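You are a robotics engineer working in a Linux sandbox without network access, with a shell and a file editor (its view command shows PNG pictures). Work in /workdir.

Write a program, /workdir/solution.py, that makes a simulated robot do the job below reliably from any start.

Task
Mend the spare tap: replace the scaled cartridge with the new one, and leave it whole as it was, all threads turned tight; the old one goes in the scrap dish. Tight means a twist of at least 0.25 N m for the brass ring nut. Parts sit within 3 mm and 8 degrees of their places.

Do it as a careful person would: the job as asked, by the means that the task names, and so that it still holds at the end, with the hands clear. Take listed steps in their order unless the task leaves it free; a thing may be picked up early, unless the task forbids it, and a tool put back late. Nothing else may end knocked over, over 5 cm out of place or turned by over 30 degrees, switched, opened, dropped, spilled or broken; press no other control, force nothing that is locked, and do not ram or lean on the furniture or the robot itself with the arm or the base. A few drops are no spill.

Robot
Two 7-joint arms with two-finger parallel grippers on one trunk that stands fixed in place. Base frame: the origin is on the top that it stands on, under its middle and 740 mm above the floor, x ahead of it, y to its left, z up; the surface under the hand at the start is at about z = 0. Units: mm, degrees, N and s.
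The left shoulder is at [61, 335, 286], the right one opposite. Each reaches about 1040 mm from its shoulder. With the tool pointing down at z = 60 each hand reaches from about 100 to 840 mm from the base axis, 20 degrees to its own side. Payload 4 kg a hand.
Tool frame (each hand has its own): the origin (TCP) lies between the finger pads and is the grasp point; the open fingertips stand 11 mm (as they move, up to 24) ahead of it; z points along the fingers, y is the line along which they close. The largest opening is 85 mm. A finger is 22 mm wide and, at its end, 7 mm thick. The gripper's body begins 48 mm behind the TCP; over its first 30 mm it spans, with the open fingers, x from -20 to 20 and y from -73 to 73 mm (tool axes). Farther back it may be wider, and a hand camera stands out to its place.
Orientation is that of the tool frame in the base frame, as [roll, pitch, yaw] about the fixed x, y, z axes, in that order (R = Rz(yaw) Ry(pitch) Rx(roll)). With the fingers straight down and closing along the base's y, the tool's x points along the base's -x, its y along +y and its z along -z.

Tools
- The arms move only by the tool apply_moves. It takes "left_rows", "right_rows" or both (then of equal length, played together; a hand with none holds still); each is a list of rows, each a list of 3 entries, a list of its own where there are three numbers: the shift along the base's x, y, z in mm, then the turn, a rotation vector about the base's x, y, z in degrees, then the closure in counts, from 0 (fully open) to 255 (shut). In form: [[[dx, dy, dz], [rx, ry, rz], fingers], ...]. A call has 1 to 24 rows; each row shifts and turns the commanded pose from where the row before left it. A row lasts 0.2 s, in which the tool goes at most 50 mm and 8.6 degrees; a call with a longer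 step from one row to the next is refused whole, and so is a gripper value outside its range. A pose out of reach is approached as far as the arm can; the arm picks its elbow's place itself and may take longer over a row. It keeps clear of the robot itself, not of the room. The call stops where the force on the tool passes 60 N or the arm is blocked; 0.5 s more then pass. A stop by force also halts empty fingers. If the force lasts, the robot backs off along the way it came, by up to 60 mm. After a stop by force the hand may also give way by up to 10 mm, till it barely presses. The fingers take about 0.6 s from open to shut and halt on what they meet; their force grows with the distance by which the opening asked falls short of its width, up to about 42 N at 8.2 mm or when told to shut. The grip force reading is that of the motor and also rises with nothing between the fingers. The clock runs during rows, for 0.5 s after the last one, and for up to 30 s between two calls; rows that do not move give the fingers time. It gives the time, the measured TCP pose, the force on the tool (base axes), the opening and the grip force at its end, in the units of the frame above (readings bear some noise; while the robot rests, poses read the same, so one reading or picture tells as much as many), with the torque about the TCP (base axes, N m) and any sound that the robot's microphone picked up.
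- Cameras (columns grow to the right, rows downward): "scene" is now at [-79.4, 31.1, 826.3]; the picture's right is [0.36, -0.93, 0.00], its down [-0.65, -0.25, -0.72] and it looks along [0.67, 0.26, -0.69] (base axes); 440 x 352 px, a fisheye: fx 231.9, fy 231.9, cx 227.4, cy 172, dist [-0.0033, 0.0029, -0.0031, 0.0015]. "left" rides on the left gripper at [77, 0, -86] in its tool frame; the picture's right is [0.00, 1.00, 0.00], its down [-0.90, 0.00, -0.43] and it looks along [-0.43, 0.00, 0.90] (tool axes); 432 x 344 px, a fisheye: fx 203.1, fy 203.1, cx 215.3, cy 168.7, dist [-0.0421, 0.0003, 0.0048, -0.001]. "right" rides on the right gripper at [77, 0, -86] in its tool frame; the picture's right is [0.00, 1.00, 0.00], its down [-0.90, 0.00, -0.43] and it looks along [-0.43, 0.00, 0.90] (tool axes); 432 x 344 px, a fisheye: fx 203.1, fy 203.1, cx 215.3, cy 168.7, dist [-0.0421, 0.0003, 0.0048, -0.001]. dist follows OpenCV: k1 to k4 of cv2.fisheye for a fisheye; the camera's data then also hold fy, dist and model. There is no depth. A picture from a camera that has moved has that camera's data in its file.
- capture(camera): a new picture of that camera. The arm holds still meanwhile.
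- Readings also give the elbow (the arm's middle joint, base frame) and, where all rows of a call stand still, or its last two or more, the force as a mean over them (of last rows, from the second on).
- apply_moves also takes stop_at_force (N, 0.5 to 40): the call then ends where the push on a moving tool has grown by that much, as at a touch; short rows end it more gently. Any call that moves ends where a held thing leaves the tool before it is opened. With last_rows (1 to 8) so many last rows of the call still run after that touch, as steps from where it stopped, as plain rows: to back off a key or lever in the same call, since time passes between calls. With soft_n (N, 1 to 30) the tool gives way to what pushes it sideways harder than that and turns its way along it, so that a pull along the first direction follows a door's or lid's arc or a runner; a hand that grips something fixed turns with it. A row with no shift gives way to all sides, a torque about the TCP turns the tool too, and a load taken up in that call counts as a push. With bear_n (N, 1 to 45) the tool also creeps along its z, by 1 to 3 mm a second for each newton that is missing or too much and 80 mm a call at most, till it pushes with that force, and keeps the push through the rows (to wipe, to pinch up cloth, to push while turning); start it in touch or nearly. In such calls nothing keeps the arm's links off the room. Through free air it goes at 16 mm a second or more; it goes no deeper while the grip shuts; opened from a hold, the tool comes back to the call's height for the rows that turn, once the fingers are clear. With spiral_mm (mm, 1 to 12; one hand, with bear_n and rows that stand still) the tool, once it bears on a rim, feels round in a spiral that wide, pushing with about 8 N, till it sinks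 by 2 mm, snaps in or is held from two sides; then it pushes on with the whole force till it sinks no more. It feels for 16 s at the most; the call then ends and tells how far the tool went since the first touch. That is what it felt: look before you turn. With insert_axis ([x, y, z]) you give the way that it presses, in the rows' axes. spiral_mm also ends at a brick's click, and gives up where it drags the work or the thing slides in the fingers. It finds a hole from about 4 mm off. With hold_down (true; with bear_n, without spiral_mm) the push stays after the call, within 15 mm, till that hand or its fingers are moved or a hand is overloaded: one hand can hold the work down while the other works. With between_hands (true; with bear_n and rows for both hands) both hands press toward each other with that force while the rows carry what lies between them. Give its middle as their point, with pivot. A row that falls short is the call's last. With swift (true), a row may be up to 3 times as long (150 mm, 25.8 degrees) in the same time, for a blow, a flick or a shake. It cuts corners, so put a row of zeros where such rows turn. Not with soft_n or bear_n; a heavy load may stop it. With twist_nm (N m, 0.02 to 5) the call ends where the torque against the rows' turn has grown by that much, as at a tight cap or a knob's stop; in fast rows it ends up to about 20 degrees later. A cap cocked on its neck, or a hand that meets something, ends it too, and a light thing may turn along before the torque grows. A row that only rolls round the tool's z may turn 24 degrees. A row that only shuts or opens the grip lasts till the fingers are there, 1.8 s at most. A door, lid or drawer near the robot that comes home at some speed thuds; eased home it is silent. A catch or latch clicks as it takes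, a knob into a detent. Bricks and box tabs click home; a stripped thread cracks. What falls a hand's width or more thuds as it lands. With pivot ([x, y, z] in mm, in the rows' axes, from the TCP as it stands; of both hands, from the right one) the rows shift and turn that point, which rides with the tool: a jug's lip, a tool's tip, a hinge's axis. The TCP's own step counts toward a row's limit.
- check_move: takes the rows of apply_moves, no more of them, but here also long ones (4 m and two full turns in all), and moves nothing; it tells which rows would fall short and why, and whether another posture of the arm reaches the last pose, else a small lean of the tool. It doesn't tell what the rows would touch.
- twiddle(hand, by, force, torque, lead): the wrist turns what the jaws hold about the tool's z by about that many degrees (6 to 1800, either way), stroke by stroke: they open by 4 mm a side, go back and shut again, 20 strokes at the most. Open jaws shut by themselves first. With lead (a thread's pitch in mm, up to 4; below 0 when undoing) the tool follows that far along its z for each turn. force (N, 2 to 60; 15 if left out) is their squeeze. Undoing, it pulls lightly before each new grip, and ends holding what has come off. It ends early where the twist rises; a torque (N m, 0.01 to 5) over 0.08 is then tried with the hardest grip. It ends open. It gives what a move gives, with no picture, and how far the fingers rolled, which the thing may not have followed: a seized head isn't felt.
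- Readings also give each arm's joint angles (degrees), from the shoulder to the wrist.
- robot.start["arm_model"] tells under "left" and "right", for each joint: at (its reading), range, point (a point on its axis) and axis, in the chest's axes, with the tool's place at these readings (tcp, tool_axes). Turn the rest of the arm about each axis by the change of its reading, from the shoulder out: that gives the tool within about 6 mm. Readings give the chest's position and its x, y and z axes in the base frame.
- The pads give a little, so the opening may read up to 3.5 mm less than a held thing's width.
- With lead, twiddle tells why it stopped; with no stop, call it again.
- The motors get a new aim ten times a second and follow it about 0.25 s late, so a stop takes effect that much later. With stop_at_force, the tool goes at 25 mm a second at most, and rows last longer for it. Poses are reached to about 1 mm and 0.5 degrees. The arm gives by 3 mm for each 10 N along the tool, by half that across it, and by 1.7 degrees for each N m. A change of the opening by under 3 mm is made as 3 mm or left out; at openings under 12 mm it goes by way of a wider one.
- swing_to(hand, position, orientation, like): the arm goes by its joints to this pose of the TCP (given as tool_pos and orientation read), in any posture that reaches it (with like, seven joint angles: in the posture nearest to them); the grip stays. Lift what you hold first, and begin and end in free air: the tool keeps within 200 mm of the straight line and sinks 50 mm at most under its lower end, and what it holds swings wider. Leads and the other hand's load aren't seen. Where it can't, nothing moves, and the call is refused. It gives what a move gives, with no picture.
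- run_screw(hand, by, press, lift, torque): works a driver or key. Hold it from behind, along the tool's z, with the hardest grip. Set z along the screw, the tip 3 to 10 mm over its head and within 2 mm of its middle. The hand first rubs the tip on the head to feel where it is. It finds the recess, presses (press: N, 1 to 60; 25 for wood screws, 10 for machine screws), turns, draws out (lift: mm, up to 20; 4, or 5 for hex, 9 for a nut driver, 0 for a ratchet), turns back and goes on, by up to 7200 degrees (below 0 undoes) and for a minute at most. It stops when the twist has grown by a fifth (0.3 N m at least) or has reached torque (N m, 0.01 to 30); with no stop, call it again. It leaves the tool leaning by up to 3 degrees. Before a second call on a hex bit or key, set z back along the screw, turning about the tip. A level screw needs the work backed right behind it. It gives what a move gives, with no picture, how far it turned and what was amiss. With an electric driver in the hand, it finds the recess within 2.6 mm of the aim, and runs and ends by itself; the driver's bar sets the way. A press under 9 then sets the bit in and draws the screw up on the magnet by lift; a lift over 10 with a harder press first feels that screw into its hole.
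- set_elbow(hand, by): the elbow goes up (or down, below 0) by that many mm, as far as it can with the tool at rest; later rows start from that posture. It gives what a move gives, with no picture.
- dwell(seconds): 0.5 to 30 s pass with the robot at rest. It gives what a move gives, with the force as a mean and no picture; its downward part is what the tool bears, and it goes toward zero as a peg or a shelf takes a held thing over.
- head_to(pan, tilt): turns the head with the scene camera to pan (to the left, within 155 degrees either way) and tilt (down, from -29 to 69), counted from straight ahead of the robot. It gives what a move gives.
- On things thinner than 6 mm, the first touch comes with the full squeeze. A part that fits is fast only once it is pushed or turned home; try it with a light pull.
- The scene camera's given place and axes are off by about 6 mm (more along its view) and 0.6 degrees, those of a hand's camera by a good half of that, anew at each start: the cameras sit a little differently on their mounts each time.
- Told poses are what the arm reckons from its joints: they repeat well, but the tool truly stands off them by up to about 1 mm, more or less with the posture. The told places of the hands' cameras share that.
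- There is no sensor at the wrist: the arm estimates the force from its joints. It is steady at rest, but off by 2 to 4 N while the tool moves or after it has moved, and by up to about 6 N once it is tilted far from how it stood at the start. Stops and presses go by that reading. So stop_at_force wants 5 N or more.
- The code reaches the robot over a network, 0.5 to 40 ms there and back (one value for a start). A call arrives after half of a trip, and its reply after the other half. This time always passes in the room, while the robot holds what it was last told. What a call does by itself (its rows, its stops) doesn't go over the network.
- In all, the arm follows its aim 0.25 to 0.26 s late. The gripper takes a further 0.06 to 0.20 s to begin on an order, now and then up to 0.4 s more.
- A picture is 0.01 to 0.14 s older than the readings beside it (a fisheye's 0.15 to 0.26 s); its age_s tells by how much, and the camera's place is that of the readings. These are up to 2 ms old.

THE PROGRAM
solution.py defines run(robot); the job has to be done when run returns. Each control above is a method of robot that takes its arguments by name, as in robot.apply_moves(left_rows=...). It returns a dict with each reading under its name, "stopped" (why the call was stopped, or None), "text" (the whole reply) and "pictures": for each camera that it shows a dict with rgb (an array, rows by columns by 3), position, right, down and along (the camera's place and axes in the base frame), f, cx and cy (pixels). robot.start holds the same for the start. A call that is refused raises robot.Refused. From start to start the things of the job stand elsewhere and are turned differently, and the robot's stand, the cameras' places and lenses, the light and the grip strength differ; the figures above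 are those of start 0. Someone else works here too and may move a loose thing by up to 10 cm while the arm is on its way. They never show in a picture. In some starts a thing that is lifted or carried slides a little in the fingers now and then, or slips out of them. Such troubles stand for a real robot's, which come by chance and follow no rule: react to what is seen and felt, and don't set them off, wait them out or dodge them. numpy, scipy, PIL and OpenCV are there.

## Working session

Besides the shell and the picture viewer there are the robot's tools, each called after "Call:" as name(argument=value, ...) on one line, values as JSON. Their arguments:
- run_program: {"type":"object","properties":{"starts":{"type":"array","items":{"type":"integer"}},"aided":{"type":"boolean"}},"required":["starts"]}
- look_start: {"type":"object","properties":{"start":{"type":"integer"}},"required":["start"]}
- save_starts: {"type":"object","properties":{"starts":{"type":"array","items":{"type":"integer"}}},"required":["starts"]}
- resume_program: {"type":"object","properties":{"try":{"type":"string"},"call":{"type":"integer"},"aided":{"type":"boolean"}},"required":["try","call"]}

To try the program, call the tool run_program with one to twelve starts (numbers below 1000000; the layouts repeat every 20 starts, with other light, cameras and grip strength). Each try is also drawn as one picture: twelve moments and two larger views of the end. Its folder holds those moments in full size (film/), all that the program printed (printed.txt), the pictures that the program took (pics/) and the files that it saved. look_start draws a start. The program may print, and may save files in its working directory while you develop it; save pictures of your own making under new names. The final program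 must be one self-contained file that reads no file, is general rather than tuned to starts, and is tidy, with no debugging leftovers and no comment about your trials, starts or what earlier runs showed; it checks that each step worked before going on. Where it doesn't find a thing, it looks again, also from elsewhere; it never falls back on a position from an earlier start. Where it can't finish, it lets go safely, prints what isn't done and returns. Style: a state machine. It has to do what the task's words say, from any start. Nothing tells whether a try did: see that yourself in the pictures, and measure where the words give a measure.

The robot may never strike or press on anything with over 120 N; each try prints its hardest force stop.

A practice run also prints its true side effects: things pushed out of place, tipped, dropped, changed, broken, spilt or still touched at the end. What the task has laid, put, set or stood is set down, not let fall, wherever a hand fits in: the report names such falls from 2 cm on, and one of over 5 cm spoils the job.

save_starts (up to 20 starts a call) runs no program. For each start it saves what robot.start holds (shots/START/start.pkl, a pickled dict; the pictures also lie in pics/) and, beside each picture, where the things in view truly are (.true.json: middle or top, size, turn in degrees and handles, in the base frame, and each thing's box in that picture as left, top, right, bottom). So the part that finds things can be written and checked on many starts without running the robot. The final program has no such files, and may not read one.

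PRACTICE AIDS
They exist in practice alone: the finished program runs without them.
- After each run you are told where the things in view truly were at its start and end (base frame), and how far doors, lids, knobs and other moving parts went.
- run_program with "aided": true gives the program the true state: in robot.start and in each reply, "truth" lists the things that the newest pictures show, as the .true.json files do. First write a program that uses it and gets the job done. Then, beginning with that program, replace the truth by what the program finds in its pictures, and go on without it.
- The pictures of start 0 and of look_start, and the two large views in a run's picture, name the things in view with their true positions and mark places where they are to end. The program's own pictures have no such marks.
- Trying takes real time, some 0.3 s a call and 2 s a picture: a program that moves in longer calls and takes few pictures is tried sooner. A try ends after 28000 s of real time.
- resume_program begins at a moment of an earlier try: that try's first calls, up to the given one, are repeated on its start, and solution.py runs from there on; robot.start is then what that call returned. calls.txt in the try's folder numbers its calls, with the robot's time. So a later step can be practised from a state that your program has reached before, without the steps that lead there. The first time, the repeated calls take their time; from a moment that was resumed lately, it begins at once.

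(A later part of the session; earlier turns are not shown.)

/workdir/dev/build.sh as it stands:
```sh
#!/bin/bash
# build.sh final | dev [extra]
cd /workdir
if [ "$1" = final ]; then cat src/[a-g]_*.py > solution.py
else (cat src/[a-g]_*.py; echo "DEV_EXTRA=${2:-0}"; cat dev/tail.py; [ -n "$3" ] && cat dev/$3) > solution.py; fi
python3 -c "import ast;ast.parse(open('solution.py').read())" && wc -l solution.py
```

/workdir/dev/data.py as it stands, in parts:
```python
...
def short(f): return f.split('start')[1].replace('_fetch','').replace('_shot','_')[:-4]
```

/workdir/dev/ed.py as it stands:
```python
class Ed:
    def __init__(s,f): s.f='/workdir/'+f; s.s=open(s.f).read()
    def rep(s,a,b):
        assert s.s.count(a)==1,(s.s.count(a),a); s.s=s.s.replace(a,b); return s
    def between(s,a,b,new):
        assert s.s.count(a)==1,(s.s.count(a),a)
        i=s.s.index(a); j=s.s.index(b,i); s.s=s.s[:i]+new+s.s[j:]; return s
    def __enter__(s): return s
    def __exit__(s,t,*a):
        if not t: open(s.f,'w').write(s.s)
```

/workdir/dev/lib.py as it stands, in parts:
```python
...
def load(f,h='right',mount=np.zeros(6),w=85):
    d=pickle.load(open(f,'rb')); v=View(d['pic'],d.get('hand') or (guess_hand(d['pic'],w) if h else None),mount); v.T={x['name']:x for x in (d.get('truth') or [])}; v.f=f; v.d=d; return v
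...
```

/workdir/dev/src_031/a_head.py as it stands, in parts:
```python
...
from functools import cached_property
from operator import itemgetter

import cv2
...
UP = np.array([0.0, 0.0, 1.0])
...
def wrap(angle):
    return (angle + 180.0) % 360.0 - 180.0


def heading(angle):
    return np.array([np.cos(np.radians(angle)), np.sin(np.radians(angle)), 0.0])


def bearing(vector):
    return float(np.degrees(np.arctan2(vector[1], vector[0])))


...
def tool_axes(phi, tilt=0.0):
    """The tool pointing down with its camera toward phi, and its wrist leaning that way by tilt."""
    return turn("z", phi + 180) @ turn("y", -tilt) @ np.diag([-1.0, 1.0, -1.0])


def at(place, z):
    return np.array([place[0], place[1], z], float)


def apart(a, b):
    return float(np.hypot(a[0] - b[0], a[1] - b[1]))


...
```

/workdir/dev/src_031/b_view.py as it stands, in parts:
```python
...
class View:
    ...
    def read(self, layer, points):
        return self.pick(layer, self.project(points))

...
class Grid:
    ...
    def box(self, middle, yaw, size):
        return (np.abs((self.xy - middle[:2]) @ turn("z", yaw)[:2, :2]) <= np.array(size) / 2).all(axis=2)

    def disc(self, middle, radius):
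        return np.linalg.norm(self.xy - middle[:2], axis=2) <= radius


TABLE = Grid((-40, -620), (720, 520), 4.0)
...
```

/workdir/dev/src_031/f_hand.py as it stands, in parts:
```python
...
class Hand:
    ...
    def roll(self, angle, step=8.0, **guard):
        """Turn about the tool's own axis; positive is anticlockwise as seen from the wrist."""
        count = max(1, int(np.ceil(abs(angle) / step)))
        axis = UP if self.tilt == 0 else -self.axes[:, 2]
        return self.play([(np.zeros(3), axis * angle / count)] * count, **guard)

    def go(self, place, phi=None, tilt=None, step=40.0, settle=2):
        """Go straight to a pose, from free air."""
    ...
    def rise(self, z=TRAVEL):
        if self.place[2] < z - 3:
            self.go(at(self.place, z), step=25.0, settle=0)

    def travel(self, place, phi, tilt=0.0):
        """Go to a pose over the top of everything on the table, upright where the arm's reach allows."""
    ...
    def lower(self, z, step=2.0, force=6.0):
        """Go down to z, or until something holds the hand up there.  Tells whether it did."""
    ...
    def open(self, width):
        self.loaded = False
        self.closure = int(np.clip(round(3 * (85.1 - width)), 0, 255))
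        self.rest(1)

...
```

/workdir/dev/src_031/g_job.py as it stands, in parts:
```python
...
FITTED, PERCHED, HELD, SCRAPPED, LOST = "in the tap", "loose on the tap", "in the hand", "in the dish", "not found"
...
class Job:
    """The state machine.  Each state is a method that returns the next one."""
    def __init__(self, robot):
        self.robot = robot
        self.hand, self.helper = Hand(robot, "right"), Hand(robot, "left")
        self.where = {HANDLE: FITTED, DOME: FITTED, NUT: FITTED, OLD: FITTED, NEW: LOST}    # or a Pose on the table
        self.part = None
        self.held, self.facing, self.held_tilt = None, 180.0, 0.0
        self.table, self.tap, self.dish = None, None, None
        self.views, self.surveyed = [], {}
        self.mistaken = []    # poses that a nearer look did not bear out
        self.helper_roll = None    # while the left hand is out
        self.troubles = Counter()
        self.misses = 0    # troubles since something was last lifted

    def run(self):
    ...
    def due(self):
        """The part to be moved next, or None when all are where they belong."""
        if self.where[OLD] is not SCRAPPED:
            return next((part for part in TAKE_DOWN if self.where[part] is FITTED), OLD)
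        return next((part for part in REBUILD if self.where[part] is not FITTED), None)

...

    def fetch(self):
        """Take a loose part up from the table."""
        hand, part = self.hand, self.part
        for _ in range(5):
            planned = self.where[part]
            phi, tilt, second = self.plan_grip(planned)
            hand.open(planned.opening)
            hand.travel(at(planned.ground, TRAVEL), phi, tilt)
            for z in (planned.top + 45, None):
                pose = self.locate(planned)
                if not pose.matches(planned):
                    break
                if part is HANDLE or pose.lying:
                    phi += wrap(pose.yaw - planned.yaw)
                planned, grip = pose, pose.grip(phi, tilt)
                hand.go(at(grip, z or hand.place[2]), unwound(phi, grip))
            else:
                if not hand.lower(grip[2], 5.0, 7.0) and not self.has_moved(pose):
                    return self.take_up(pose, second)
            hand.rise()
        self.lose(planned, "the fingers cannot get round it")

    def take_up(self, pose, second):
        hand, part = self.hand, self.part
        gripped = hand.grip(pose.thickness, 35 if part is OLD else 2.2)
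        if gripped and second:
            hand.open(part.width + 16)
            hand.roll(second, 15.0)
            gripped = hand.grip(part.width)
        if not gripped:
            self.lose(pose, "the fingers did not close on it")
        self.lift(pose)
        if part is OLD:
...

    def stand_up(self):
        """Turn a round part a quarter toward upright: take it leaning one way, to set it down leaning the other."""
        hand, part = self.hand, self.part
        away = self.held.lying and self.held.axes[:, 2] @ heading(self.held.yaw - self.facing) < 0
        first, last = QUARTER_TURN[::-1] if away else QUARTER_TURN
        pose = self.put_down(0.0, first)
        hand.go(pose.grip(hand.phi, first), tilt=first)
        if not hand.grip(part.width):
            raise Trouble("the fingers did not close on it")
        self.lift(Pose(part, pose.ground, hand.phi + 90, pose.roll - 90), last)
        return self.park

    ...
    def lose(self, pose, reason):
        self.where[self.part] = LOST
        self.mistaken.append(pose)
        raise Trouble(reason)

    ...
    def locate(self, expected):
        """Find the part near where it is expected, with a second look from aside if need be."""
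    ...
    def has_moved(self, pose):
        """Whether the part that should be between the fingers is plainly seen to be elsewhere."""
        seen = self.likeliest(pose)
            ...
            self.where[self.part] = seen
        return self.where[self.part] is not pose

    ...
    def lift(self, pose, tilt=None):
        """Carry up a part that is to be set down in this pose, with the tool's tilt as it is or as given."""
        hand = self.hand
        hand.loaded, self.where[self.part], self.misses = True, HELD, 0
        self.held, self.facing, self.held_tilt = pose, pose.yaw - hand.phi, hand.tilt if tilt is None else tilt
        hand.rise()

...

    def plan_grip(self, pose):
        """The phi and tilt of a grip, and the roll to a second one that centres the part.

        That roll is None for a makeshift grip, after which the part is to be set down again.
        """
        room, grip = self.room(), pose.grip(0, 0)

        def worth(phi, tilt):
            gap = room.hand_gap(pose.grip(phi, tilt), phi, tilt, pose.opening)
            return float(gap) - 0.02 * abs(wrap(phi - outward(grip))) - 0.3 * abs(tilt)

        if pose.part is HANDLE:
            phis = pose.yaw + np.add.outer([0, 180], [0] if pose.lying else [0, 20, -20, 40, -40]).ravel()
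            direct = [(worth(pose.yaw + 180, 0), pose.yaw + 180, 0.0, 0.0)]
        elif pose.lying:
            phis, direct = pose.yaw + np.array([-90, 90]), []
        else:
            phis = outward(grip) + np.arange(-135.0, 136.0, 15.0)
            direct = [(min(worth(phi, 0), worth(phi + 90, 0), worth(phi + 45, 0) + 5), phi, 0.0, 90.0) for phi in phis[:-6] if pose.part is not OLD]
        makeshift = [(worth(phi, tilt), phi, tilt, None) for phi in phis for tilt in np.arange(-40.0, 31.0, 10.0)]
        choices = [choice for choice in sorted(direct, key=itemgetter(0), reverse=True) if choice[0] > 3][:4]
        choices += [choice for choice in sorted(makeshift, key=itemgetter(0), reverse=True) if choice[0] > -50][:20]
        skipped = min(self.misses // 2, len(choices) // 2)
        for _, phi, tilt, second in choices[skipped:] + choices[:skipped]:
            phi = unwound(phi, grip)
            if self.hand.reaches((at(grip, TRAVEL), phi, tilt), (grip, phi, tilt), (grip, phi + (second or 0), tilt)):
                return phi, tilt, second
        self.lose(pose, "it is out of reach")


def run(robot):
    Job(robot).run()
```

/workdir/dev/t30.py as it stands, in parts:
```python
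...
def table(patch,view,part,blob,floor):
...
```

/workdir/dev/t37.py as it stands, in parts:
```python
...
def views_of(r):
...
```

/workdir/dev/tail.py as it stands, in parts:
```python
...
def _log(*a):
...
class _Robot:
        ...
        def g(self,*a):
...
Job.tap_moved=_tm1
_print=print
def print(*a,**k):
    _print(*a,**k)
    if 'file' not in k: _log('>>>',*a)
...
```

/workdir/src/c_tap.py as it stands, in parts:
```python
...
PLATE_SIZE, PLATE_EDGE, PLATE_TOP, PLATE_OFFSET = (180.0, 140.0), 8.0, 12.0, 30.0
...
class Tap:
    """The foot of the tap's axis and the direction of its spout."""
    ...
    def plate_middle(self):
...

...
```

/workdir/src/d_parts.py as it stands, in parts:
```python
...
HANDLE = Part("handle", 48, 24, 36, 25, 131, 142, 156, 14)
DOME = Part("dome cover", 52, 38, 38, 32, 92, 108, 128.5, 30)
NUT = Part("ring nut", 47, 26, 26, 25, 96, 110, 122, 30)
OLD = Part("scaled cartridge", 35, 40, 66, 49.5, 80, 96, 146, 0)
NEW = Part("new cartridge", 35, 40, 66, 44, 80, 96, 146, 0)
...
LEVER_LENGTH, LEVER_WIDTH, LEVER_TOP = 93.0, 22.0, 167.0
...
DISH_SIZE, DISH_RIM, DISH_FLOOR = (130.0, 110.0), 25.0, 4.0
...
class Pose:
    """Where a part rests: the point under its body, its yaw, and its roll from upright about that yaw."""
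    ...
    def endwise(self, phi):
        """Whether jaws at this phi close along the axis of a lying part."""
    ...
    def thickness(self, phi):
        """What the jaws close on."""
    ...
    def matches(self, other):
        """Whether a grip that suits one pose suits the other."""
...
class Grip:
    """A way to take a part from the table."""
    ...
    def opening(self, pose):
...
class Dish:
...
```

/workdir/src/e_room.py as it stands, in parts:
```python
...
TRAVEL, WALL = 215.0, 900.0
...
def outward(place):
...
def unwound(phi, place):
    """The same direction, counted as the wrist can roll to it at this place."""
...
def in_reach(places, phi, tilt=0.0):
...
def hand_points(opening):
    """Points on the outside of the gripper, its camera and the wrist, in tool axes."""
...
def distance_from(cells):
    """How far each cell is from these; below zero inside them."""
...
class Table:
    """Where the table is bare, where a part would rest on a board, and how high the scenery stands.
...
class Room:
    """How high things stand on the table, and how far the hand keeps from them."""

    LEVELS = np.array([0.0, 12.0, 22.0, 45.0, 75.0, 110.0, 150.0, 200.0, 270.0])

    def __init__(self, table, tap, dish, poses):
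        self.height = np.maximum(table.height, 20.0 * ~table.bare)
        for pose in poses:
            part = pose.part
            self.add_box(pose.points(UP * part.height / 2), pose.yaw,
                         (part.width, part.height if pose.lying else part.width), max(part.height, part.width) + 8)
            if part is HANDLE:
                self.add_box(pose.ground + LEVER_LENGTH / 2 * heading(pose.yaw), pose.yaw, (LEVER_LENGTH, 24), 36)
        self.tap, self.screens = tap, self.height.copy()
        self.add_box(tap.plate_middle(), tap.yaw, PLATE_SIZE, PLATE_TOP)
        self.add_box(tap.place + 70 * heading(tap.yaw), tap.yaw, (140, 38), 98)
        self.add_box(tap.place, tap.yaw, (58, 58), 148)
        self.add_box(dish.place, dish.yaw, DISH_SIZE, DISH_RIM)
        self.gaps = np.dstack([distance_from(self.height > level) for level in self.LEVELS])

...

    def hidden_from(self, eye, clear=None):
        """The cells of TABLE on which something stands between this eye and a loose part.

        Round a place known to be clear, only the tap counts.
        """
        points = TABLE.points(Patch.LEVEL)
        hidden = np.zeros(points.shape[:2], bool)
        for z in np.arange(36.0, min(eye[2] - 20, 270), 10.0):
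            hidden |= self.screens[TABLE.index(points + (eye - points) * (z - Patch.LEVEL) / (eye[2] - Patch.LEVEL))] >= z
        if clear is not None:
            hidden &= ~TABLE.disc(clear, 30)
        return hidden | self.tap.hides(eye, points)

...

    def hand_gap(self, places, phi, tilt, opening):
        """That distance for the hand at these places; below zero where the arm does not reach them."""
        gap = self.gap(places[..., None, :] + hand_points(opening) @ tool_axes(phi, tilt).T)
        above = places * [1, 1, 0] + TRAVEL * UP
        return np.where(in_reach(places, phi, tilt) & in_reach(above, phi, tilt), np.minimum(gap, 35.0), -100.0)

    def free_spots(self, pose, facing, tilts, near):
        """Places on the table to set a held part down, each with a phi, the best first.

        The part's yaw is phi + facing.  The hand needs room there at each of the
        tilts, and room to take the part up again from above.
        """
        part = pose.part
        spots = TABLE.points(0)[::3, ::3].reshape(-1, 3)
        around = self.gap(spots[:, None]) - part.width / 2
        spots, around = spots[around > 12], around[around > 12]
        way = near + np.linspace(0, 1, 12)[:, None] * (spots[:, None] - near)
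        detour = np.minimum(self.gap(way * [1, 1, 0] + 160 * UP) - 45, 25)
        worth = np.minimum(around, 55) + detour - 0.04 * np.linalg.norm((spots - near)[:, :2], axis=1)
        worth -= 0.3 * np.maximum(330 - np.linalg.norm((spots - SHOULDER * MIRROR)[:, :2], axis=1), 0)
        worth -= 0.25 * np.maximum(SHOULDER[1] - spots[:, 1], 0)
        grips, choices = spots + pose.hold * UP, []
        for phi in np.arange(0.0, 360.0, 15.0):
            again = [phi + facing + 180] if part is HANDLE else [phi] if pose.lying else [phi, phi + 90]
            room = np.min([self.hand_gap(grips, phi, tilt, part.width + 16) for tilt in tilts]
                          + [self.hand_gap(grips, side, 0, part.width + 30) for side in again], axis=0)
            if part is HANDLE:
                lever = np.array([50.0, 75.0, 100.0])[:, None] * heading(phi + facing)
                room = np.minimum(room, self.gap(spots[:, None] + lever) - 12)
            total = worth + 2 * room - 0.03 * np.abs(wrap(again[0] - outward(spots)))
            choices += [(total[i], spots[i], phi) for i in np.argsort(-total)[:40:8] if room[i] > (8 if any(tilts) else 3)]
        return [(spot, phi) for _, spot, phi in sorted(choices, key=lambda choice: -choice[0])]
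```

```bash
cd /workdir && export PYTHONPATH=dev:$PYTHONPATH && python3 - <<'E'
import sys; sys.path.insert(0,'dev')
from ed import Ed
with Ed('src/e_room.py') as e:
    e.between('''        self.height = np.maximum(table.height, 20.0 * ~table.bare)''','''    def hidden_from''','''        self.height = np.maximum(table.height, self.CLUTTER * ~table.bare)
        for pose in poses:
            part = pose.part
            size = (part.width, part.height if pose.lying else part.width)
            self.add(TABLE.box(pose.points(UP * part.height / 2), pose.yaw, size), max(part.height, part.width) + 8)
            if part is HANDLE:
                self.add(TABLE.box(pose.ground + LEVER_LENGTH / 2 * heading(pose.yaw), pose.yaw, (LEVER_LENGTH, 24)), 36)
        self.tap, self.screens = tap, self.height.copy()
        self.add(TABLE.box(tap.plate_middle(), tap.yaw, PLATE_SIZE), PLATE_TOP)
        self.add(TABLE.box(tap.place + 70 * heading(tap.yaw), tap.yaw, (140, 38)), 98)
        self.add(TABLE.disc(tap.place, 30), 148)
        whole, bottom = (TABLE.box(dish.place, dish.yaw, np.array(DISH_SIZE) - less) for less in (-4, 20))
        self.add(whole, DISH_FLOOR)
        self.add(whole & ~bottom, DISH_RIM)
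        self.gaps = np.dstack([distance_from(self.height > level) for level in self.LEVELS])

    def add(self, cells, height):
        self.height[cells] = np.maximum(self.height[cells], height)

''')
    e.rep("""200.0, 270.0])
""","""200.0, 270.0])
    CLUTTER = 20.0    # the height taken for whatever is not known to be bare
""")
    e.between('''    def hand_gap(self''','''    def free_spots''','''    def hand_gap(self, places, phi, tilt, opening, over=0.0):
        """That distance for the hand at these places, from things over a height; -100 where the arm does not reach."""
        points = places[..., None, :] + hand_points(opening) @ tool_axes(phi, tilt).T
        gap = self.gap(np.maximum(points, [-np.inf, -np.inf, over]))
        above = places * [1, 1, 0] + TRAVEL * UP
        return np.where(in_reach(places, phi, tilt) & in_reach(above, phi, tilt), np.minimum(gap, 35.0), -100.0)

    def grip_worth(self, pose, grip):
        """How good a grip is: by the room for the hand, above all from solid things, and by how plain it is."""
        place = pose.grip(grip.phi, grip.tilt)
        stages = [(grip.phi, grip.opening(pose))]
        if grip.second:
            stages += [(grip.phi + share * grip.second, pose.part.width + 16) for share in (0.5, 1)]
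        solid, every = (min(float(self.hand_gap(place, phi, grip.tilt, opening, over)) for phi, opening in stages)
                        for over in (self.CLUTTER + 3, 0))
        worth = min(solid, 12) + 0.1 * solid + 0.4 * np.clip(every, 0, 10)
        worth -= 0.02 * abs(wrap(grip.phi - outward(place))) + 0.2 * abs(grip.tilt) + 0.2 * (Grip.slack - grip.slack)
        if grip.second is not None:
            return worth + (20 if solid > 2 else -20)
        return worth - 5 * pose.endwise(grip.phi)

''')
    e.rep("""            again = [phi + facing + 180] if part is HANDLE else [phi] if pose.lying else [phi, phi + 90]
""","""            across = phi + 90 * pose.endwise(pose.yaw - facing)
            again = [phi + facing + 180] if part is HANDLE else [across] if pose.lying else [phi, phi + 90]
""")
with Ed('src/g_job.py') as e:
    e.between('''    def fetch(self):''','''    def stand_up(self):''','''    def fetch(self):
        """Take a loose part up from the table."""
        hand = self.hand
        for _ in range(6):
            pose = self.where[self.part]
            grip = self.plan_grip(pose)
            hand.open(grip.opening(pose))
            hand.travel(at(pose.ground, TRAVEL), grip.phi, grip.tilt)
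            if self.close_in(pose, grip):
                return self.take_up(self.where[self.part], grip)
            hand.rise()
        self.lose(pose, "the fingers cannot get round it")

    def take_up(self, pose, grip):
        hand, part = self.hand, self.part
        gripped = hand.grip(pose.thickness(hand.phi), 35 if part is OLD else 2.2)
        if gripped and grip.second:
            hand.open(part.width + 16)
            hand.roll(grip.second, 15.0)
            gripped = hand.grip(part.width)
        if not gripped:
            self.lose(pose, "the fingers did not close on it")
        self.lift(pose)
        if part is OLD:
            return self.scrap
        if grip.second is None:
            return self.stand_up if pose.lying and not pose.endwise(hand.phi) else self.park
        if pose.roll:
            return self.hand_over if part is HANDLE else self.stand_up
        return self.offer if part is self.due() else self.park

''')
    e.between('''    def plan_grip(self, pose):''','''def run(robot):''','''    def plan_grip(self, pose):
        """The best grip that the arm reaches, and unlike those that have failed."""
        if pose.part is HANDLE:
            phis = pose.yaw + np.add.outer([0, 180], [0] if pose.lying else [0, 20, -20, 40, -40]).ravel()
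            grips = [Grip(pose.yaw + 180, second=0.0)]
        elif pose.lying:
            phis, grips = pose.yaw + np.arange(0.0, 360.0, 90.0), []
        else:
            phis = outward(pose.ground) + np.arange(-135.0, 136.0, 15.0)
            grips = [Grip(phi, second=90.0) for phi in phis[:-6] if pose.part is not OLD]
        grips += [Grip(phi, tilt, slack) for phi in phis for tilt in np.arange(-40.0, 31.0, 10.0) for slack in (Grip.slack, 10.0)]
        room = self.room()
        grips.sort(key=lambda grip: 12 * sum(map(grip.likeness, self.tried)) - room.grip_worth(pose, grip))
        for grip in grips[:30]:
            place = pose.grip(grip.phi, grip.tilt)
            phi, tilt = unwound(grip.phi, place), grip.tilt
            if self.hand.reaches((at(place, TRAVEL), phi, tilt), (place, phi, tilt), (place, phi + (grip.second or 0), tilt)):
                self.tried.append(grip)
                return grip
        self.lose(pose, "it is out of reach")

    def close_in(self, planned, grip):
        """Come down round a part in two stages, looking before and after each.  Tells whether all went to plan."""
        hand, phi = self.hand, grip.phi
        for last in (False, True):
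            pose = self.locate(planned)
            if not pose.matches(planned):
                self.tried.pop()
                return False
            if self.part is HANDLE or pose.lying:
                phi += wrap(pose.yaw - planned.yaw)
            planned, place = pose, pose.grip(phi, grip.tilt)
            z = place[2] if last else pose.top + 45
            hand.go(at(place, hand.place[2]), unwound(phi, place))
            if hand.lower(z, 5.0, 7.0) and hand.place[2] > z + 6:
                return False
        return not self.has_moved(pose)


''')
    e.rep("""        self.helper_roll = None    # while""","""        self.tried = []    # grips since something was last lifted
        self.helper_roll = None    # while""")
    e.rep("""        hand.loaded, self.where[self.part], self.misses = True, HELD, 0
""","""        hand.loaded, self.where[self.part], self.misses, self.tried = True, HELD, 0, []
""")
with Ed('src/a_head.py') as e:
    e.rep("from operator import itemgetter\n","")
E
grep -n itemgetter src/*; cat > dev/t42.py <<'E'
# offline grip plans for a saved fetch view
from t37 import *
import lib
for f in sorted(glob.glob('/workdir/src/[f-g]_*.py')): exec(compile(open(f).read(),f,'exec'),lib.__dict__)
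def job_of(f):
    r=os.path.dirname(f); d=pickle.load(open(f,'rb')); V=views_of(r)
    j=lib.Job.__new__(lib.Job); j.tap=Tap(*d['tap']); j.dish=Dish(*d['dish']); j.table=Table(V,j.tap); j.tried=[]; j.mistaken=[]
    P={p.name:p for p in(HANDLE,DOME,NUT,OLD,NEW)}; j.where={P[k]:Pose(P[k],*w) if isinstance(w,tuple) else w for k,w in d['where'].items()}; j.part=P[d['part']]
    class H:
        def reaches(s,*a): return True
    j.hand=H(); return j
if __name__=='__main__':
  for f in sys.argv[1:]:
    j=job_of(f); p=j.where[j.part]; R=j.room(); print(short(f),p.ground,p.yaw,p.roll,'to tap',round(bearing(j.tap.place-p.ground)),round(apart(j.tap.place,p.ground)))
    for k in range(4):
        t0=time.time(); g=j.plan_grip(p); pl=p.grip(g.phi,g.tilt)
        print('   ',round(g.phi),g.tilt,g.slack,g.second,'end' if p.endwise(g.phi) else '','worth',round(R.grip_worth(p,g),1),'gap',[float(R.hand_gap(pl,g.phi,g.tilt,g.opening(p),o).round()) for o in(23,0)],round(time.time()-t0,2))
E
python3 dev/t42.py runs/031_start315/v179* runs/031_start336/v083* runs/031_start333/v197* runs/030_start315/v254* runs/030_start315/v291*
```

```text
315/v179_ring [265.53 -14.62   8.  ] 0.0 0 to tap 119 70
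    -33 10.0 30.0 None  worth 9.5 gap [13.0, -34.0] 0.58
    132 -30.0 30.0 None  worth 6.2 gap [17.0, -22.0] 0.58
    -63 20.0 10.0 None  worth 3.3 gap [17.0, -44.0] 0.59
    -63 20.0 30.0 None  worth 5.9 gap [11.0, -52.0] 0.59
336/v083_dome [338.92   4.63   8.  ] 0.0 180 to tap 125 57
    -54 30.0 30.0 None  worth 6.8 gap [29.0, -20.0] 0.59
    126 -40.0 30.0 None  worth 5.4 gap [29.0, -20.0] 0.59
    -39 20.0 10.0 None  worth 2.5 gap [11.0, -29.0] 0.6
    -84 20.0 30.0 None  worth 2.1 gap [8.0, -35.0] 0.59
333/v197_scaled [ 325.15 -167.5     0.  ] 58.8 90 to tap 97 174
    59 0.0 30.0 None end worth 0.4 gap [4.0, 4.0] 0.14
    329 0.0 30.0 None  worth -5.7 gap [-4.0, -18.0] 0.14
    59 -10.0 10.0 None end worth -5.6 gap [4.0, 4.0] 0.16
    59 0.0 30.0 None end worth 0.4 gap [4.0, 4.0] 0.14
315/v254_ring [ 476. -380.    0.] 0.0 0 to tap 120 491
    -81 0.0 30.0 90.0  worth 37.7 gap [35.0, 35.0] 0.62
    -141 0.0 30.0 90.0  worth 36.8 gap [35.0, 35.0] 0.63
    -111 0.0 30.0 90.0  worth 37.4 gap [35.0, 35.0] 0.61
    -66 0.0 30.0 90.0  worth 37.2 gap [35.0, 35.0] 0.61
315/v291_ring [ 488.98 -476.      0.  ] 0.0 0 to tap 116 582
    -18 0.0 30.0 90.0  worth 39.5 gap [35.0, 35.0] 0.6
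    27 0.0 30.0 90.0  worth 38.6 gap [35.0, 35.0] 0.58
    -93 0.0 30.0 90.0  worth 35.7 gap [12.0, 12.0] 0.59
    -48 0.0 30.0 90.0  worth 37.8 gap [24.0, 24.0] 0.62
```

```bash
cd /workdir && python3 - <<'E'
import sys; sys.path.insert(0,'dev')
from ed import Ed
with Ed('dev/tail.py') as e:
    e.rep("_print=print\n","""_pg=Job.plan_grip
def _pg1(self,pose):
    g=_pg(self,pose); _log('   GRIP',round(g.phi),g.tilt,g.slack,g.second,'end' if pose.endwise(g.phi) else '','worth',round(float(self.room().grip_worth(pose,g)),1),'tried',len(self.tried)); return g
Job.plan_grip=_pg1
_print=print
""")
E
dev/build.sh dev 2
```

```text
1655 solution.py
```

Call:
run_program(starts=[315,333,336,341,343,344,346,347,349,351], aided=true)

```text
start 315: the program ran to its end; ended at 1063 s after 578 calls; force stops 0; side effects: none; picture: runs/032_start315/film.png
truly, at the start (base frame, mm): spare mixer tap middle [213.0, 18.0, 52.0], turned -125.0 degrees; new cartridge middle [253.0, 209.0, 41.0], turned -136.0 degrees; chrome dome cover middle [233.0, 46.0, 111.0], turned -125.0 degrees; mixer handle middle [213.0, 18.0, 149.0], turned -125.0 degrees; scrap dish top [361.0, -231.0, 4.0], turned -108.0 degrees; spare tap leaflet middle [578.0, -27.0, 133.0], turned -95.0 degrees; scrap dish middle [361.0, -231.0, 13.0], turned -108.0 degrees
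truly, at the end (base frame, mm): spare mixer tap middle [213.0, 18.0, 52.0], turned -125.0 degrees; new cartridge middle [233.0, 47.0, 113.0], turned 117.0 degrees; chrome dome cover middle [233.0, 46.0, 111.0], turned -159.0 degrees; mixer handle middle [213.0, 18.0, 149.0], turned -126.0 degrees; scaled cartridge middle [361.0, -231.0, 37.0], turned -161.0 degrees; scrap dish top [361.0, -231.0, 4.0], turned -108.0 degrees; cartridge board middle [283.0, 259.0, 4.0], turned -68.0 degrees; coarse filter middle [-15.0, -105.0, 30.0], turned -96.0 degrees; spare tap leaflet middle [578.0, -27.0, 133.0], turned -95.0 degrees; mill crank middle [-15.0, 175.0, 13.0], turned -178.0 degrees; scrap dish middle [361.0, -231.0, 13.0], turned -108.0 degrees
take_off (handle): the part slipped out of the fingers
pick_off (handle): it is not on the tap
fetch (handle): the part slipped out of the fingers
take_off (dome cover): the part slipped out of the fingers
park (ring nut): the part slipped out of the fingers
take_off (scaled cartridge): the part slipped out of the fingers
offer (dome cover): the part slipped out of the fingers
The tap is mended.
real 1720 calls 574

start 333: the program ran to its end; ended at 816 s after 525 calls; force stops 0; side effects: none; picture: runs/032_start333/film.png
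truly, at the start (base frame, mm): spare mixer tap middle [281.0, -19.0, 52.0], turned -133.0 degrees; new cartridge middle [210.0, 259.0, 41.0], turned 58.0 degrees; chrome dome cover middle [305.0, 6.0, 111.0], turned -133.0 degrees; mixer handle middle [281.0, -19.0, 149.0], turned -133.0 degrees; scrap dish top [269.0, -252.0, 4.0], turned -60.0 degrees; scrap dish middle [269.0, -252.0, 13.0], turned -60.0 degrees; spare tap leaflet middle [527.0, 52.0, 133.0], turned -93.0 degrees
truly, at the end (base frame, mm): spare mixer tap middle [281.0, -19.0, 52.0], turned -133.0 degrees; new cartridge middle [305.0, 6.0, 113.0], turned 74.0 degrees; chrome dome cover middle [305.0, 7.0, 111.0], turned 90.0 degrees; mixer handle middle [282.0, -19.0, 149.0], turned -133.0 degrees; scaled cartridge middle [266.0, -252.0, 37.0], turned -158.0 degrees; scrap dish top [269.0, -252.0, 4.0], turned -60.0 degrees; spare tap leaflet middle [527.0, 52.0, 133.0], turned -93.0 degrees; cartridge board middle [239.0, 222.0, 4.0], turned -70.0 degrees; scrap dish middle [269.0, -252.0, 13.0], turned -60.0 degrees
take_off (dome cover): the part slipped out of the fingers
take_off (scaled cartridge): the part slipped out of the fingers
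offer (ring nut): the part slipped out of the fingers
offer (dome cover): the part slipped out of the fingers
The tap is mended.
real 1393 calls 521

start 336: the program ran to its end; ended at 974 s after 582 calls; force stops 0; side effects: none; picture: runs/032_start336/film.png
truly, at the start (base frame, mm): spare mixer tap middle [275.0, 36.0, 52.0], turned -152.0 degrees; new cartridge middle [417.0, 232.0, 41.0], turned 115.0 degrees; chrome dome cover middle [306.0, 52.0, 111.0], turned -152.0 degrees; mixer handle middle [276.0, 36.0, 149.0], turned -152.0 degrees; scrap dish top [412.0, -253.0, 4.0], turned -84.0 degrees; spare tap leaflet middle [621.0, -44.0, 133.0], turned -85.0 degrees; scrap dish middle [412.0, -253.0, 13.0], turned -84.0 degrees; cartridge board middle [385.0, 259.0, 4.0], turned -88.0 degrees
truly, at the end (base frame, mm): spare mixer tap middle [276.0, 36.0, 52.0], turned -152.0 degrees; new cartridge middle [307.0, 52.0, 113.0], turned 3.0 degrees; chrome dome cover middle [307.0, 52.0, 111.0], turned -8.0 degrees; mixer handle middle [277.0, 36.0, 149.0], turned -151.0 degrees; scaled cartridge middle [413.0, -252.0, 37.0], turned -170.0 degrees; scrap dish top [412.0, -253.0, 4.0], turned -84.0 degrees; cartridge board middle [385.0, 259.0, 4.0], turned -88.0 degrees; spare tap leaflet middle [621.0, -44.0, 133.0], turned -85.0 degrees; coarse filter middle [35.0, -105.0, 30.0], turned -95.0 degrees; mill crank middle [35.0, 175.0, 13.0], turned -178.0 degrees
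park (dome cover): the part slipped out of the fingers
take_off (ring nut): the part slipped out of the fingers
offer (ring nut): the part slipped out of the fingers
fetch (dome cover): the part slipped out of the fingers
The tap is mended.
real 1599 calls 578

start 341: the program ran to its end; ended at 1094 s after 624 calls; force stops 0; side effects: none; picture: runs/032_start341/film.png
truly, at the start (base frame, mm): spare mixer tap middle [279.0, -74.0, 52.0], turned -59.0 degrees; new cartridge middle [307.0, 182.0, 41.0], turned -118.0 degrees; chrome dome cover middle [261.0, -44.0, 111.0], turned -59.0 degrees; mixer handle middle [279.0, -74.0, 149.0], turned -59.0 degrees; scrap dish top [292.0, -314.0, 4.0], turned -117.0 degrees; spare tap leaflet middle [575.0, -144.0, 133.0], turned -94.0 degrees; scrap dish middle [292.0, -314.0, 13.0], turned -117.0 degrees; cartridge board middle [330.0, 160.0, 4.0], turned -64.0 degrees
truly, at the end (base frame, mm): spare mixer tap middle [279.0, -73.0, 52.0], turned -59.0 degrees; new cartridge middle [260.0, -44.0, 113.0], turned -152.0 degrees; chrome dome cover middle [261.0, -44.0, 111.0], turned 62.0 degrees; mixer handle middle [278.0, -73.0, 149.0], turned -60.0 degrees; scaled cartridge middle [284.0, -318.0, 37.0], turned -118.0 degrees; scrap dish top [292.0, -314.0, 4.0], turned -117.0 degrees; cartridge board middle [330.0, 160.0, 4.0], turned -64.0 degrees; spare tap leaflet middle [575.0, -144.0, 133.0], turned -94.0 degrees; scrap dish middle [292.0, -314.0, 13.0], turned -117.0 degrees; coarse filter middle [-15.0, -205.0, 30.0], turned -95.0 degrees; mill crank middle [-15.0, 75.0, 13.0], turned -178.0 degrees
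park (dome cover): the part slipped out of the fingers
take_off (ring nut): the part slipped out of the fingers
scrap (scaled cartridge): the part slipped out of the fingers
fetch (scaled cartridge): it is not where it was
fetch (scaled cartridge): it is not where it was
fetch (scaled cartridge): it is not where it was
stand_up (dome cover): the part slipped out of the fingers
fetch (handle): the part slipped out of the fingers
The tap is mended.
real 1735 calls 620

start 343: the program ran to its end; ended at 1027 s after 595 calls; force stops 0; side effects: none; picture: runs/032_start343/film.png
truly, at the start (base frame, mm): spare mixer tap middle [212.0, 24.0, 52.0], turned -42.0 degrees; new cartridge middle [256.0, 199.0, 41.0], turned 129.0 degrees; chrome dome cover middle [186.0, 47.0, 111.0], turned -42.0 degrees; mixer handle middle [212.0, 25.0, 149.0], turned -42.0 degrees; scrap dish top [313.0, -220.0, 4.0], turned -94.0 degrees; spare tap leaflet middle [523.0, -42.0, 133.0], turned -87.0 degrees; scrap dish middle [313.0, -220.0, 13.0], turned -94.0 degrees
truly, at the end (base frame, mm): spare mixer tap middle [212.0, 24.0, 52.0], turned -41.0 degrees; new cartridge middle [185.0, 48.0, 113.0], turned 29.0 degrees; chrome dome cover middle [186.0, 47.0, 111.0], turned -133.0 degrees; mixer handle middle [212.0, 25.0, 149.0], turned -41.0 degrees; scaled cartridge middle [304.0, -224.0, 21.0], turned 114.0 degrees; scrap dish top [313.0, -220.0, 4.0], turned -94.0 degrees; cartridge board middle [305.0, 250.0, 4.0], turned -84.0 degrees; coarse filter middle [-65.0, -105.0, 30.0], turned -96.0 degrees; spare tap leaflet middle [523.0, -42.0, 133.0], turned -87.0 degrees; mill crank middle [-65.0, 175.0, 13.0], turned -178.0 degrees;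 scrap dish middle [313.0, -220.0, 13.0], turned -94.0 degrees
take_off (ring nut): the part slipped out of the fingers
scrap (scaled cartridge): the part slipped out of the fingers
fetch (new cartridge): the part slipped out of the fingers
fetch (ring nut): the part slipped out of the fingers
fetch (dome cover): the part slipped out of the fingers
fetch (handle): the part slipped out of the fingers
The tap is mended.
real 1735 calls 591

start 344: the program ran to its end; ended at 642 s after 400 calls; force stops 0; side effects: none; picture: runs/032_start344/film.png
truly, at the start (base frame, mm): spare mixer tap middle [249.0, 45.0, 52.0], turned -119.0 degrees; new cartridge middle [401.0, 278.0, 41.0], turned -140.0 degrees; chrome dome cover middle [266.0, 75.0, 111.0], turned -119.0 degrees; mixer handle middle [249.0, 45.0, 149.0], turned -119.0 degrees; scrap dish top [388.0, -219.0, 4.0], turned -87.0 degrees; spare tap leaflet middle [640.0, -57.0, 133.0], turned -87.0 degrees; scrap dish middle [388.0, -219.0, 13.0], turned -87.0 degrees; cartridge board middle [371.0, 271.0, 4.0], turned -99.0 degrees
truly, at the end (base frame, mm): spare mixer tap middle [249.0, 45.0, 52.0], turned -119.0 degrees; new cartridge middle [266.0, 76.0, 113.0], turned 140.0 degrees; brass ring nut middle [146.0, 312.0, 24.0], turned -15.0 degrees; chrome dome cover middle [246.0, -139.0, 19.0], turned -139.0 degrees; mixer handle middle [378.0, -45.0, 18.0], turned -135.0 degrees; scaled cartridge middle [392.0, -221.0, 37.0], turned -160.0 degrees; scrap dish top [388.0, -219.0, 4.0], turned -87.0 degrees; mill crank middle [35.0, 175.0, 13.0], turned -178.0 degrees; cartridge board middle [371.0, 271.0, 4.0], turned -99.0 degrees; coarse filter middle [35.0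, -105.0, 30.0], turned -95.0 degrees
park (dome cover): the part slipped out of the fingers
park (ring nut): the part slipped out of the fingers
pick_off (ring nut): it is not on the tap
fetch (ring nut): the arm cannot reach its aim
fetch (new cartridge): the part slipped out of the fingers
fetch (ring nut): the arm cannot reach its aim
fetch (ring nut): the arm cannot reach its aim
fetch (ring nut): the arm cannot reach its aim
fetch (ring nut): the arm cannot reach its aim
fetch (ring nut): the arm cannot reach its aim
fetch (ring nut): the arm cannot reach its aim
fetch (ring nut): the arm cannot reach its aim
fetch (ring nut): the arm cannot reach its aim
fetch (ring nut): the arm cannot reach its aim
fetch (ring nut): the arm cannot reach its aim
fetch (ring nut): the arm cannot reach its aim
Not done: the handle is on the table.
Not done: the dome cover is on the table.
Not done: the ring nut is on the table.
real 1046 calls 397

start 346: the program ran to its end; ended at 890 s after 526 calls; force stops 0; side effects: none; picture: runs/032_start346/film.png
truly, at the start (base frame, mm): spare mixer tap middle [393.0, -23.0, 52.0], turned -127.0 degrees; new cartridge middle [463.0, 235.0, 41.0], turned 105.0 degrees; chrome dome cover middle [414.0, 5.0, 111.0], turned -127.0 degrees; mixer handle middle [393.0, -22.0, 149.0], turned -127.0 degrees; scrap dish top [339.0, -325.0, 4.0], turned -117.0 degrees; cartridge board middle [400.0, 215.0, 4.0], turned -121.0 degrees; spare tap leaflet middle [629.0, -50.0, 133.0], turned -91.0 degrees; scrap dish middle [339.0, -325.0, 13.0], turned -117.0 degrees
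truly, at the end (base frame, mm): spare mixer tap middle [393.0, -22.0, 52.0], turned -127.0 degrees; new cartridge middle [413.0, 6.0, 113.0], turned 44.0 degrees; chrome dome cover middle [413.0, 6.0, 111.0], turned -72.0 degrees; mixer handle middle [393.0, -22.0, 149.0], turned -127.0 degrees; scaled cartridge middle [340.0, -327.0, 37.0], turned -178.0 degrees; scrap dish top [339.0, -325.0, 4.0], turned -117.0 degrees; spare tap leaflet middle [629.0, -50.0, 133.0], turned -91.0 degrees; cartridge board middle [400.0, 215.0, 4.0], turned -121.0 degrees
park (dome cover): the part slipped out of the fingers
fetch (ring nut): the part slipped out of the fingers
fetch (ring nut): the part slipped out of the fingers
fetch (handle): the part slipped out of the fingers
The tap is mended.
real 1530 calls 523

start 347: the program ran to its end; ended at 811 s after 484 calls; force stops 0; side effects: none; picture: runs/032_start347/film.png
truly, at the start (base frame, mm): spare mixer tap middle [188.0, -14.0, 52.0], turned -132.0 degrees; new cartridge middle [308.0, 241.0, 41.0], turned 139.0 degrees; chrome dome cover middle [212.0, 12.0, 111.0], turned -132.0 degrees; mixer handle middle [189.0, -14.0, 149.0], turned -132.0 degrees; scrap dish top [299.0, -288.0, 4.0], turned -67.0 degrees; spare tap leaflet middle [564.0, -93.0, 133.0], turned -82.0 degrees; cartridge board middle [320.0, 197.0, 4.0], turned -75.0 degrees; scrap dish middle [299.0, -288.0, 13.0], turned -67.0 degrees
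truly, at the end (base frame, mm): spare mixer tap middle [189.0, -14.0, 52.0], turned -132.0 degrees; new cartridge middle [212.0, 12.0, 113.0], turned 38.0 degrees; brass ring nut middle [212.0, 12.0, 109.0], turned 23.0 degrees; chrome dome cover middle [73.0, 229.0, 19.0], turned -133.0 degrees; mixer handle middle [307.0, -128.0, 18.0], turned -135.0 degrees; scaled cartridge middle [294.0, -287.0, 37.0], turned -170.0 degrees; scrap dish top [300.0, -288.0, 4.0], turned -67.0 degrees; mill crank middle [-15.0, 125.0, 13.0], turned -178.0 degrees; cartridge board middle [320.0, 197.0, 4.0], turned -75.0 degrees; coarse filter middle [-15.0, -155.0, 30.0], turned -96.0 degrees
park (handle): the part slipped out of the fingers
park (dome cover): the part slipped out of the fingers
fetch (ring nut): the part slipped out of the fingers
offer (dome cover): the part slipped out of the fingers
fetch (dome cover): the arm cannot reach its aim
fetch (dome cover): the arm cannot reach its aim
fetch (dome cover): the arm cannot reach its aim
fetch (dome cover): the arm cannot reach its aim
fetch (dome cover): the arm cannot reach its aim
fetch (dome cover): the arm cannot reach its aim
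fetch (dome cover): the arm cannot reach its aim
fetch (dome cover): the arm cannot reach its aim
fetch (dome cover): the arm cannot reach its aim
fetch (dome cover): the arm cannot reach its aim
Not done: the handle is on the table.
Not done: the dome cover is on the table.
real 1401 calls 481

start 349: the program ran to its end; ended at 923 s after 552 calls; force stops 0; side effects: tap nut was dropped, not set down; tap cartridge old was dropped, not set down; picture: runs/032_start349/film.png
truly, at the start (base frame, mm): spare mixer tap middle [401.0, -9.0, 52.0], turned -61.0 degrees; new cartridge middle [418.0, 193.0, 41.0], turned -103.0 degrees; chrome dome cover middle [384.0, 21.0, 111.0], turned -61.0 degrees; mixer handle middle [401.0, -9.0, 149.0], turned -61.0 degrees; scrap dish top [354.0, -232.0, 4.0], turned -72.0 degrees; cartridge board middle [361.0, 215.0, 4.0], turned -90.0 degrees; scrap dish middle [354.0, -232.0, 13.0], turned -72.0 degrees; spare tap leaflet middle [640.0, -24.0, 133.0], turned -93.0 degrees
truly, at the end (base frame, mm): spare mixer tap middle [401.0, -9.0, 52.0], turned -61.0 degrees; new cartridge middle [384.0, 21.0, 113.0], turned -131.0 degrees; chrome dome cover middle [384.0, 21.0, 111.0], turned -140.0 degrees; mixer handle middle [400.0, -9.0, 149.0], turned -61.0 degrees; scaled cartridge middle [354.0, -233.0, 37.0], turned -97.0 degrees; scrap dish top [354.0, -232.0, 4.0], turned -72.0 degrees; spare tap leaflet middle [640.0, -24.0, 133.0], turned -93.0 degrees; cartridge board middle [361.0, 215.0, 4.0], turned -90.0 degrees; scrap dish middle [354.0, -232.0, 13.0], turned -72.0 degrees
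park (ring nut): the part slipped out of the fingers
scrap (scaled cartridge): the part slipped out of the fingers
stand_up (ring nut): the part slipped out of the fingers
fetch (dome cover): the part slipped out of the fingers
The tap is mended.
real 1536 calls 548

start 351: the program ran to its end; ended at 1764 s after 1063 calls; force stops 0; side effects: none; picture: runs/032_start351/film.png
truly, at the start (base frame, mm): spare mixer tap middle [271.0, 34.0, 52.0], turned -57.0 degrees; new cartridge middle [481.0, 168.0, 17.0], turned 62.0 degrees; chrome dome cover middle [252.0, 63.0, 111.0], turned -57.0 degrees; mixer handle middle [271.0, 34.0, 149.0], turned -57.0 degrees; scrap dish top [330.0, -275.0, 4.0], turned -84.0 degrees; cartridge board middle [401.0, 263.0, 4.0], turned -114.0 degrees; spare tap leaflet middle [614.0, 16.0, 133.0], turned -91.0 degrees
truly, at the end (base frame, mm): spare mixer tap middle [271.0, 34.0, 52.0], turned -57.0 degrees; new cartridge middle [252.0, 63.0, 113.0], turned 115.0 degrees; chrome dome cover middle [252.0, 63.0, 111.0], turned 34.0 degrees; mixer handle middle [248.0, -13.0, 24.0], turned -58.0 degrees; scaled cartridge middle [333.0, -275.0, 37.0], turned -167.0 degrees; scrap dish top [330.0, -275.0, 4.0], turned -84.0 degrees; spare tap leaflet middle [651.0, 40.0, 133.0], turned -91.0 degrees; cartridge board middle [401.0, 263.0, 4.0], turned -114.0 degrees
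park (dome cover): the part slipped out of the fingers
take_off (ring nut): the part slipped out of the fingers
fetch (new cartridge): the part slipped out of the fingers
fetch (ring nut): the part slipped out of the fingers
offer (handle): the part slipped out of the fingers
pick_off (handle): it is not on the tap
fetch (handle): it is out of reach
fetch (handle): the fingers did not close on it
fetch (handle): it is not where it was
fetch (handle): it is out of reach
fetch (handle): it is not where it was
fetch (handle): it is out of reach
fetch (handle): the fingers did not close on it
fetch (handle): it is out of reach
fetch (handle): it is out of reach
Not done: the handle is not found.
real 2788 calls 1059
```

```bash
cd /workdir && ls && ls src dev runs | head -150 && wc -l src/*.py
```

```text
dev
pics
runs
shots
solution.py
src
start0
dev:
after.txt
base.py
before.txt
build.sh
crops.py
data.py
e1.py
e10.py
e11.py
e12.py
e13.py
e14.py
e2.py
e3.py
e4.py
e5.py
e6.py
e7.py
e8.py
e9.py
ed.py
f.sh
geo.py
lib.py
mont.py
o0.txt
o1.txt
oldsel.pkl
oldtruth.pkl
oldxy.pkl
plot.py
res.pkl
src_020
src_027
src_030
src_031
t1.py
t10.py
t11.py
t12.py
t13.py
t14.py
t15.py
t16.py
t17.py
t18.py
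t19.py
t2.py
t20.py
t21.py
t22.py
t23.py
t24.py
t25.py
t26.py
t3.py
t30.out
t30.pkl
t30.py
t31.py
t32.py
t33.py
t34.py
t35.py
t35_0.pkl
t35_1.pkl
t36.py
t37.py
t38.py
t39.pkl
t39.py
t4.py
t40.py
t41.py
t42.py
t5.py
t6.py
t7.py
t8.py
t9.py
tail.py
v.py
x1.py
x2.py
x3.py
x4.py

runs:
002_start0
003_start0
004_start0
005_start0
006_start0
007_start0
008_start0
009_start0
010_start0
011_start0
012_start0
013_start0
014_start0
015_start0
016_start1
016_start5
016_start8
017_start1
018_start1
019_start1
020_start0
020_start13
020_start16
020_start18
020_start2
020_start27
020_start3
020_start34
020_start4
020_start5
020_start6
020_start8
021_start1
021_start3
021_start8
022_start1
022_start3
022_start8
023_start0
023_start11
023_start18
023_start4
024_start101
024_start105
024_start106
024_start107
024_start109
024_start110
024_start111
024_start112
024_start114
024_start115
024_start117
024_start119
025_start101
025_start109
025_start11
025_start112
026_start16
026_start18
026_start200
   55 src/a_head.py
  167 src/b_view.py
  119 src/c_tap.py
  282 src/d_parts.py
  185 src/e_room.py
  160 src/f_hand.py
  595 src/g_job.py
 1563 total
```

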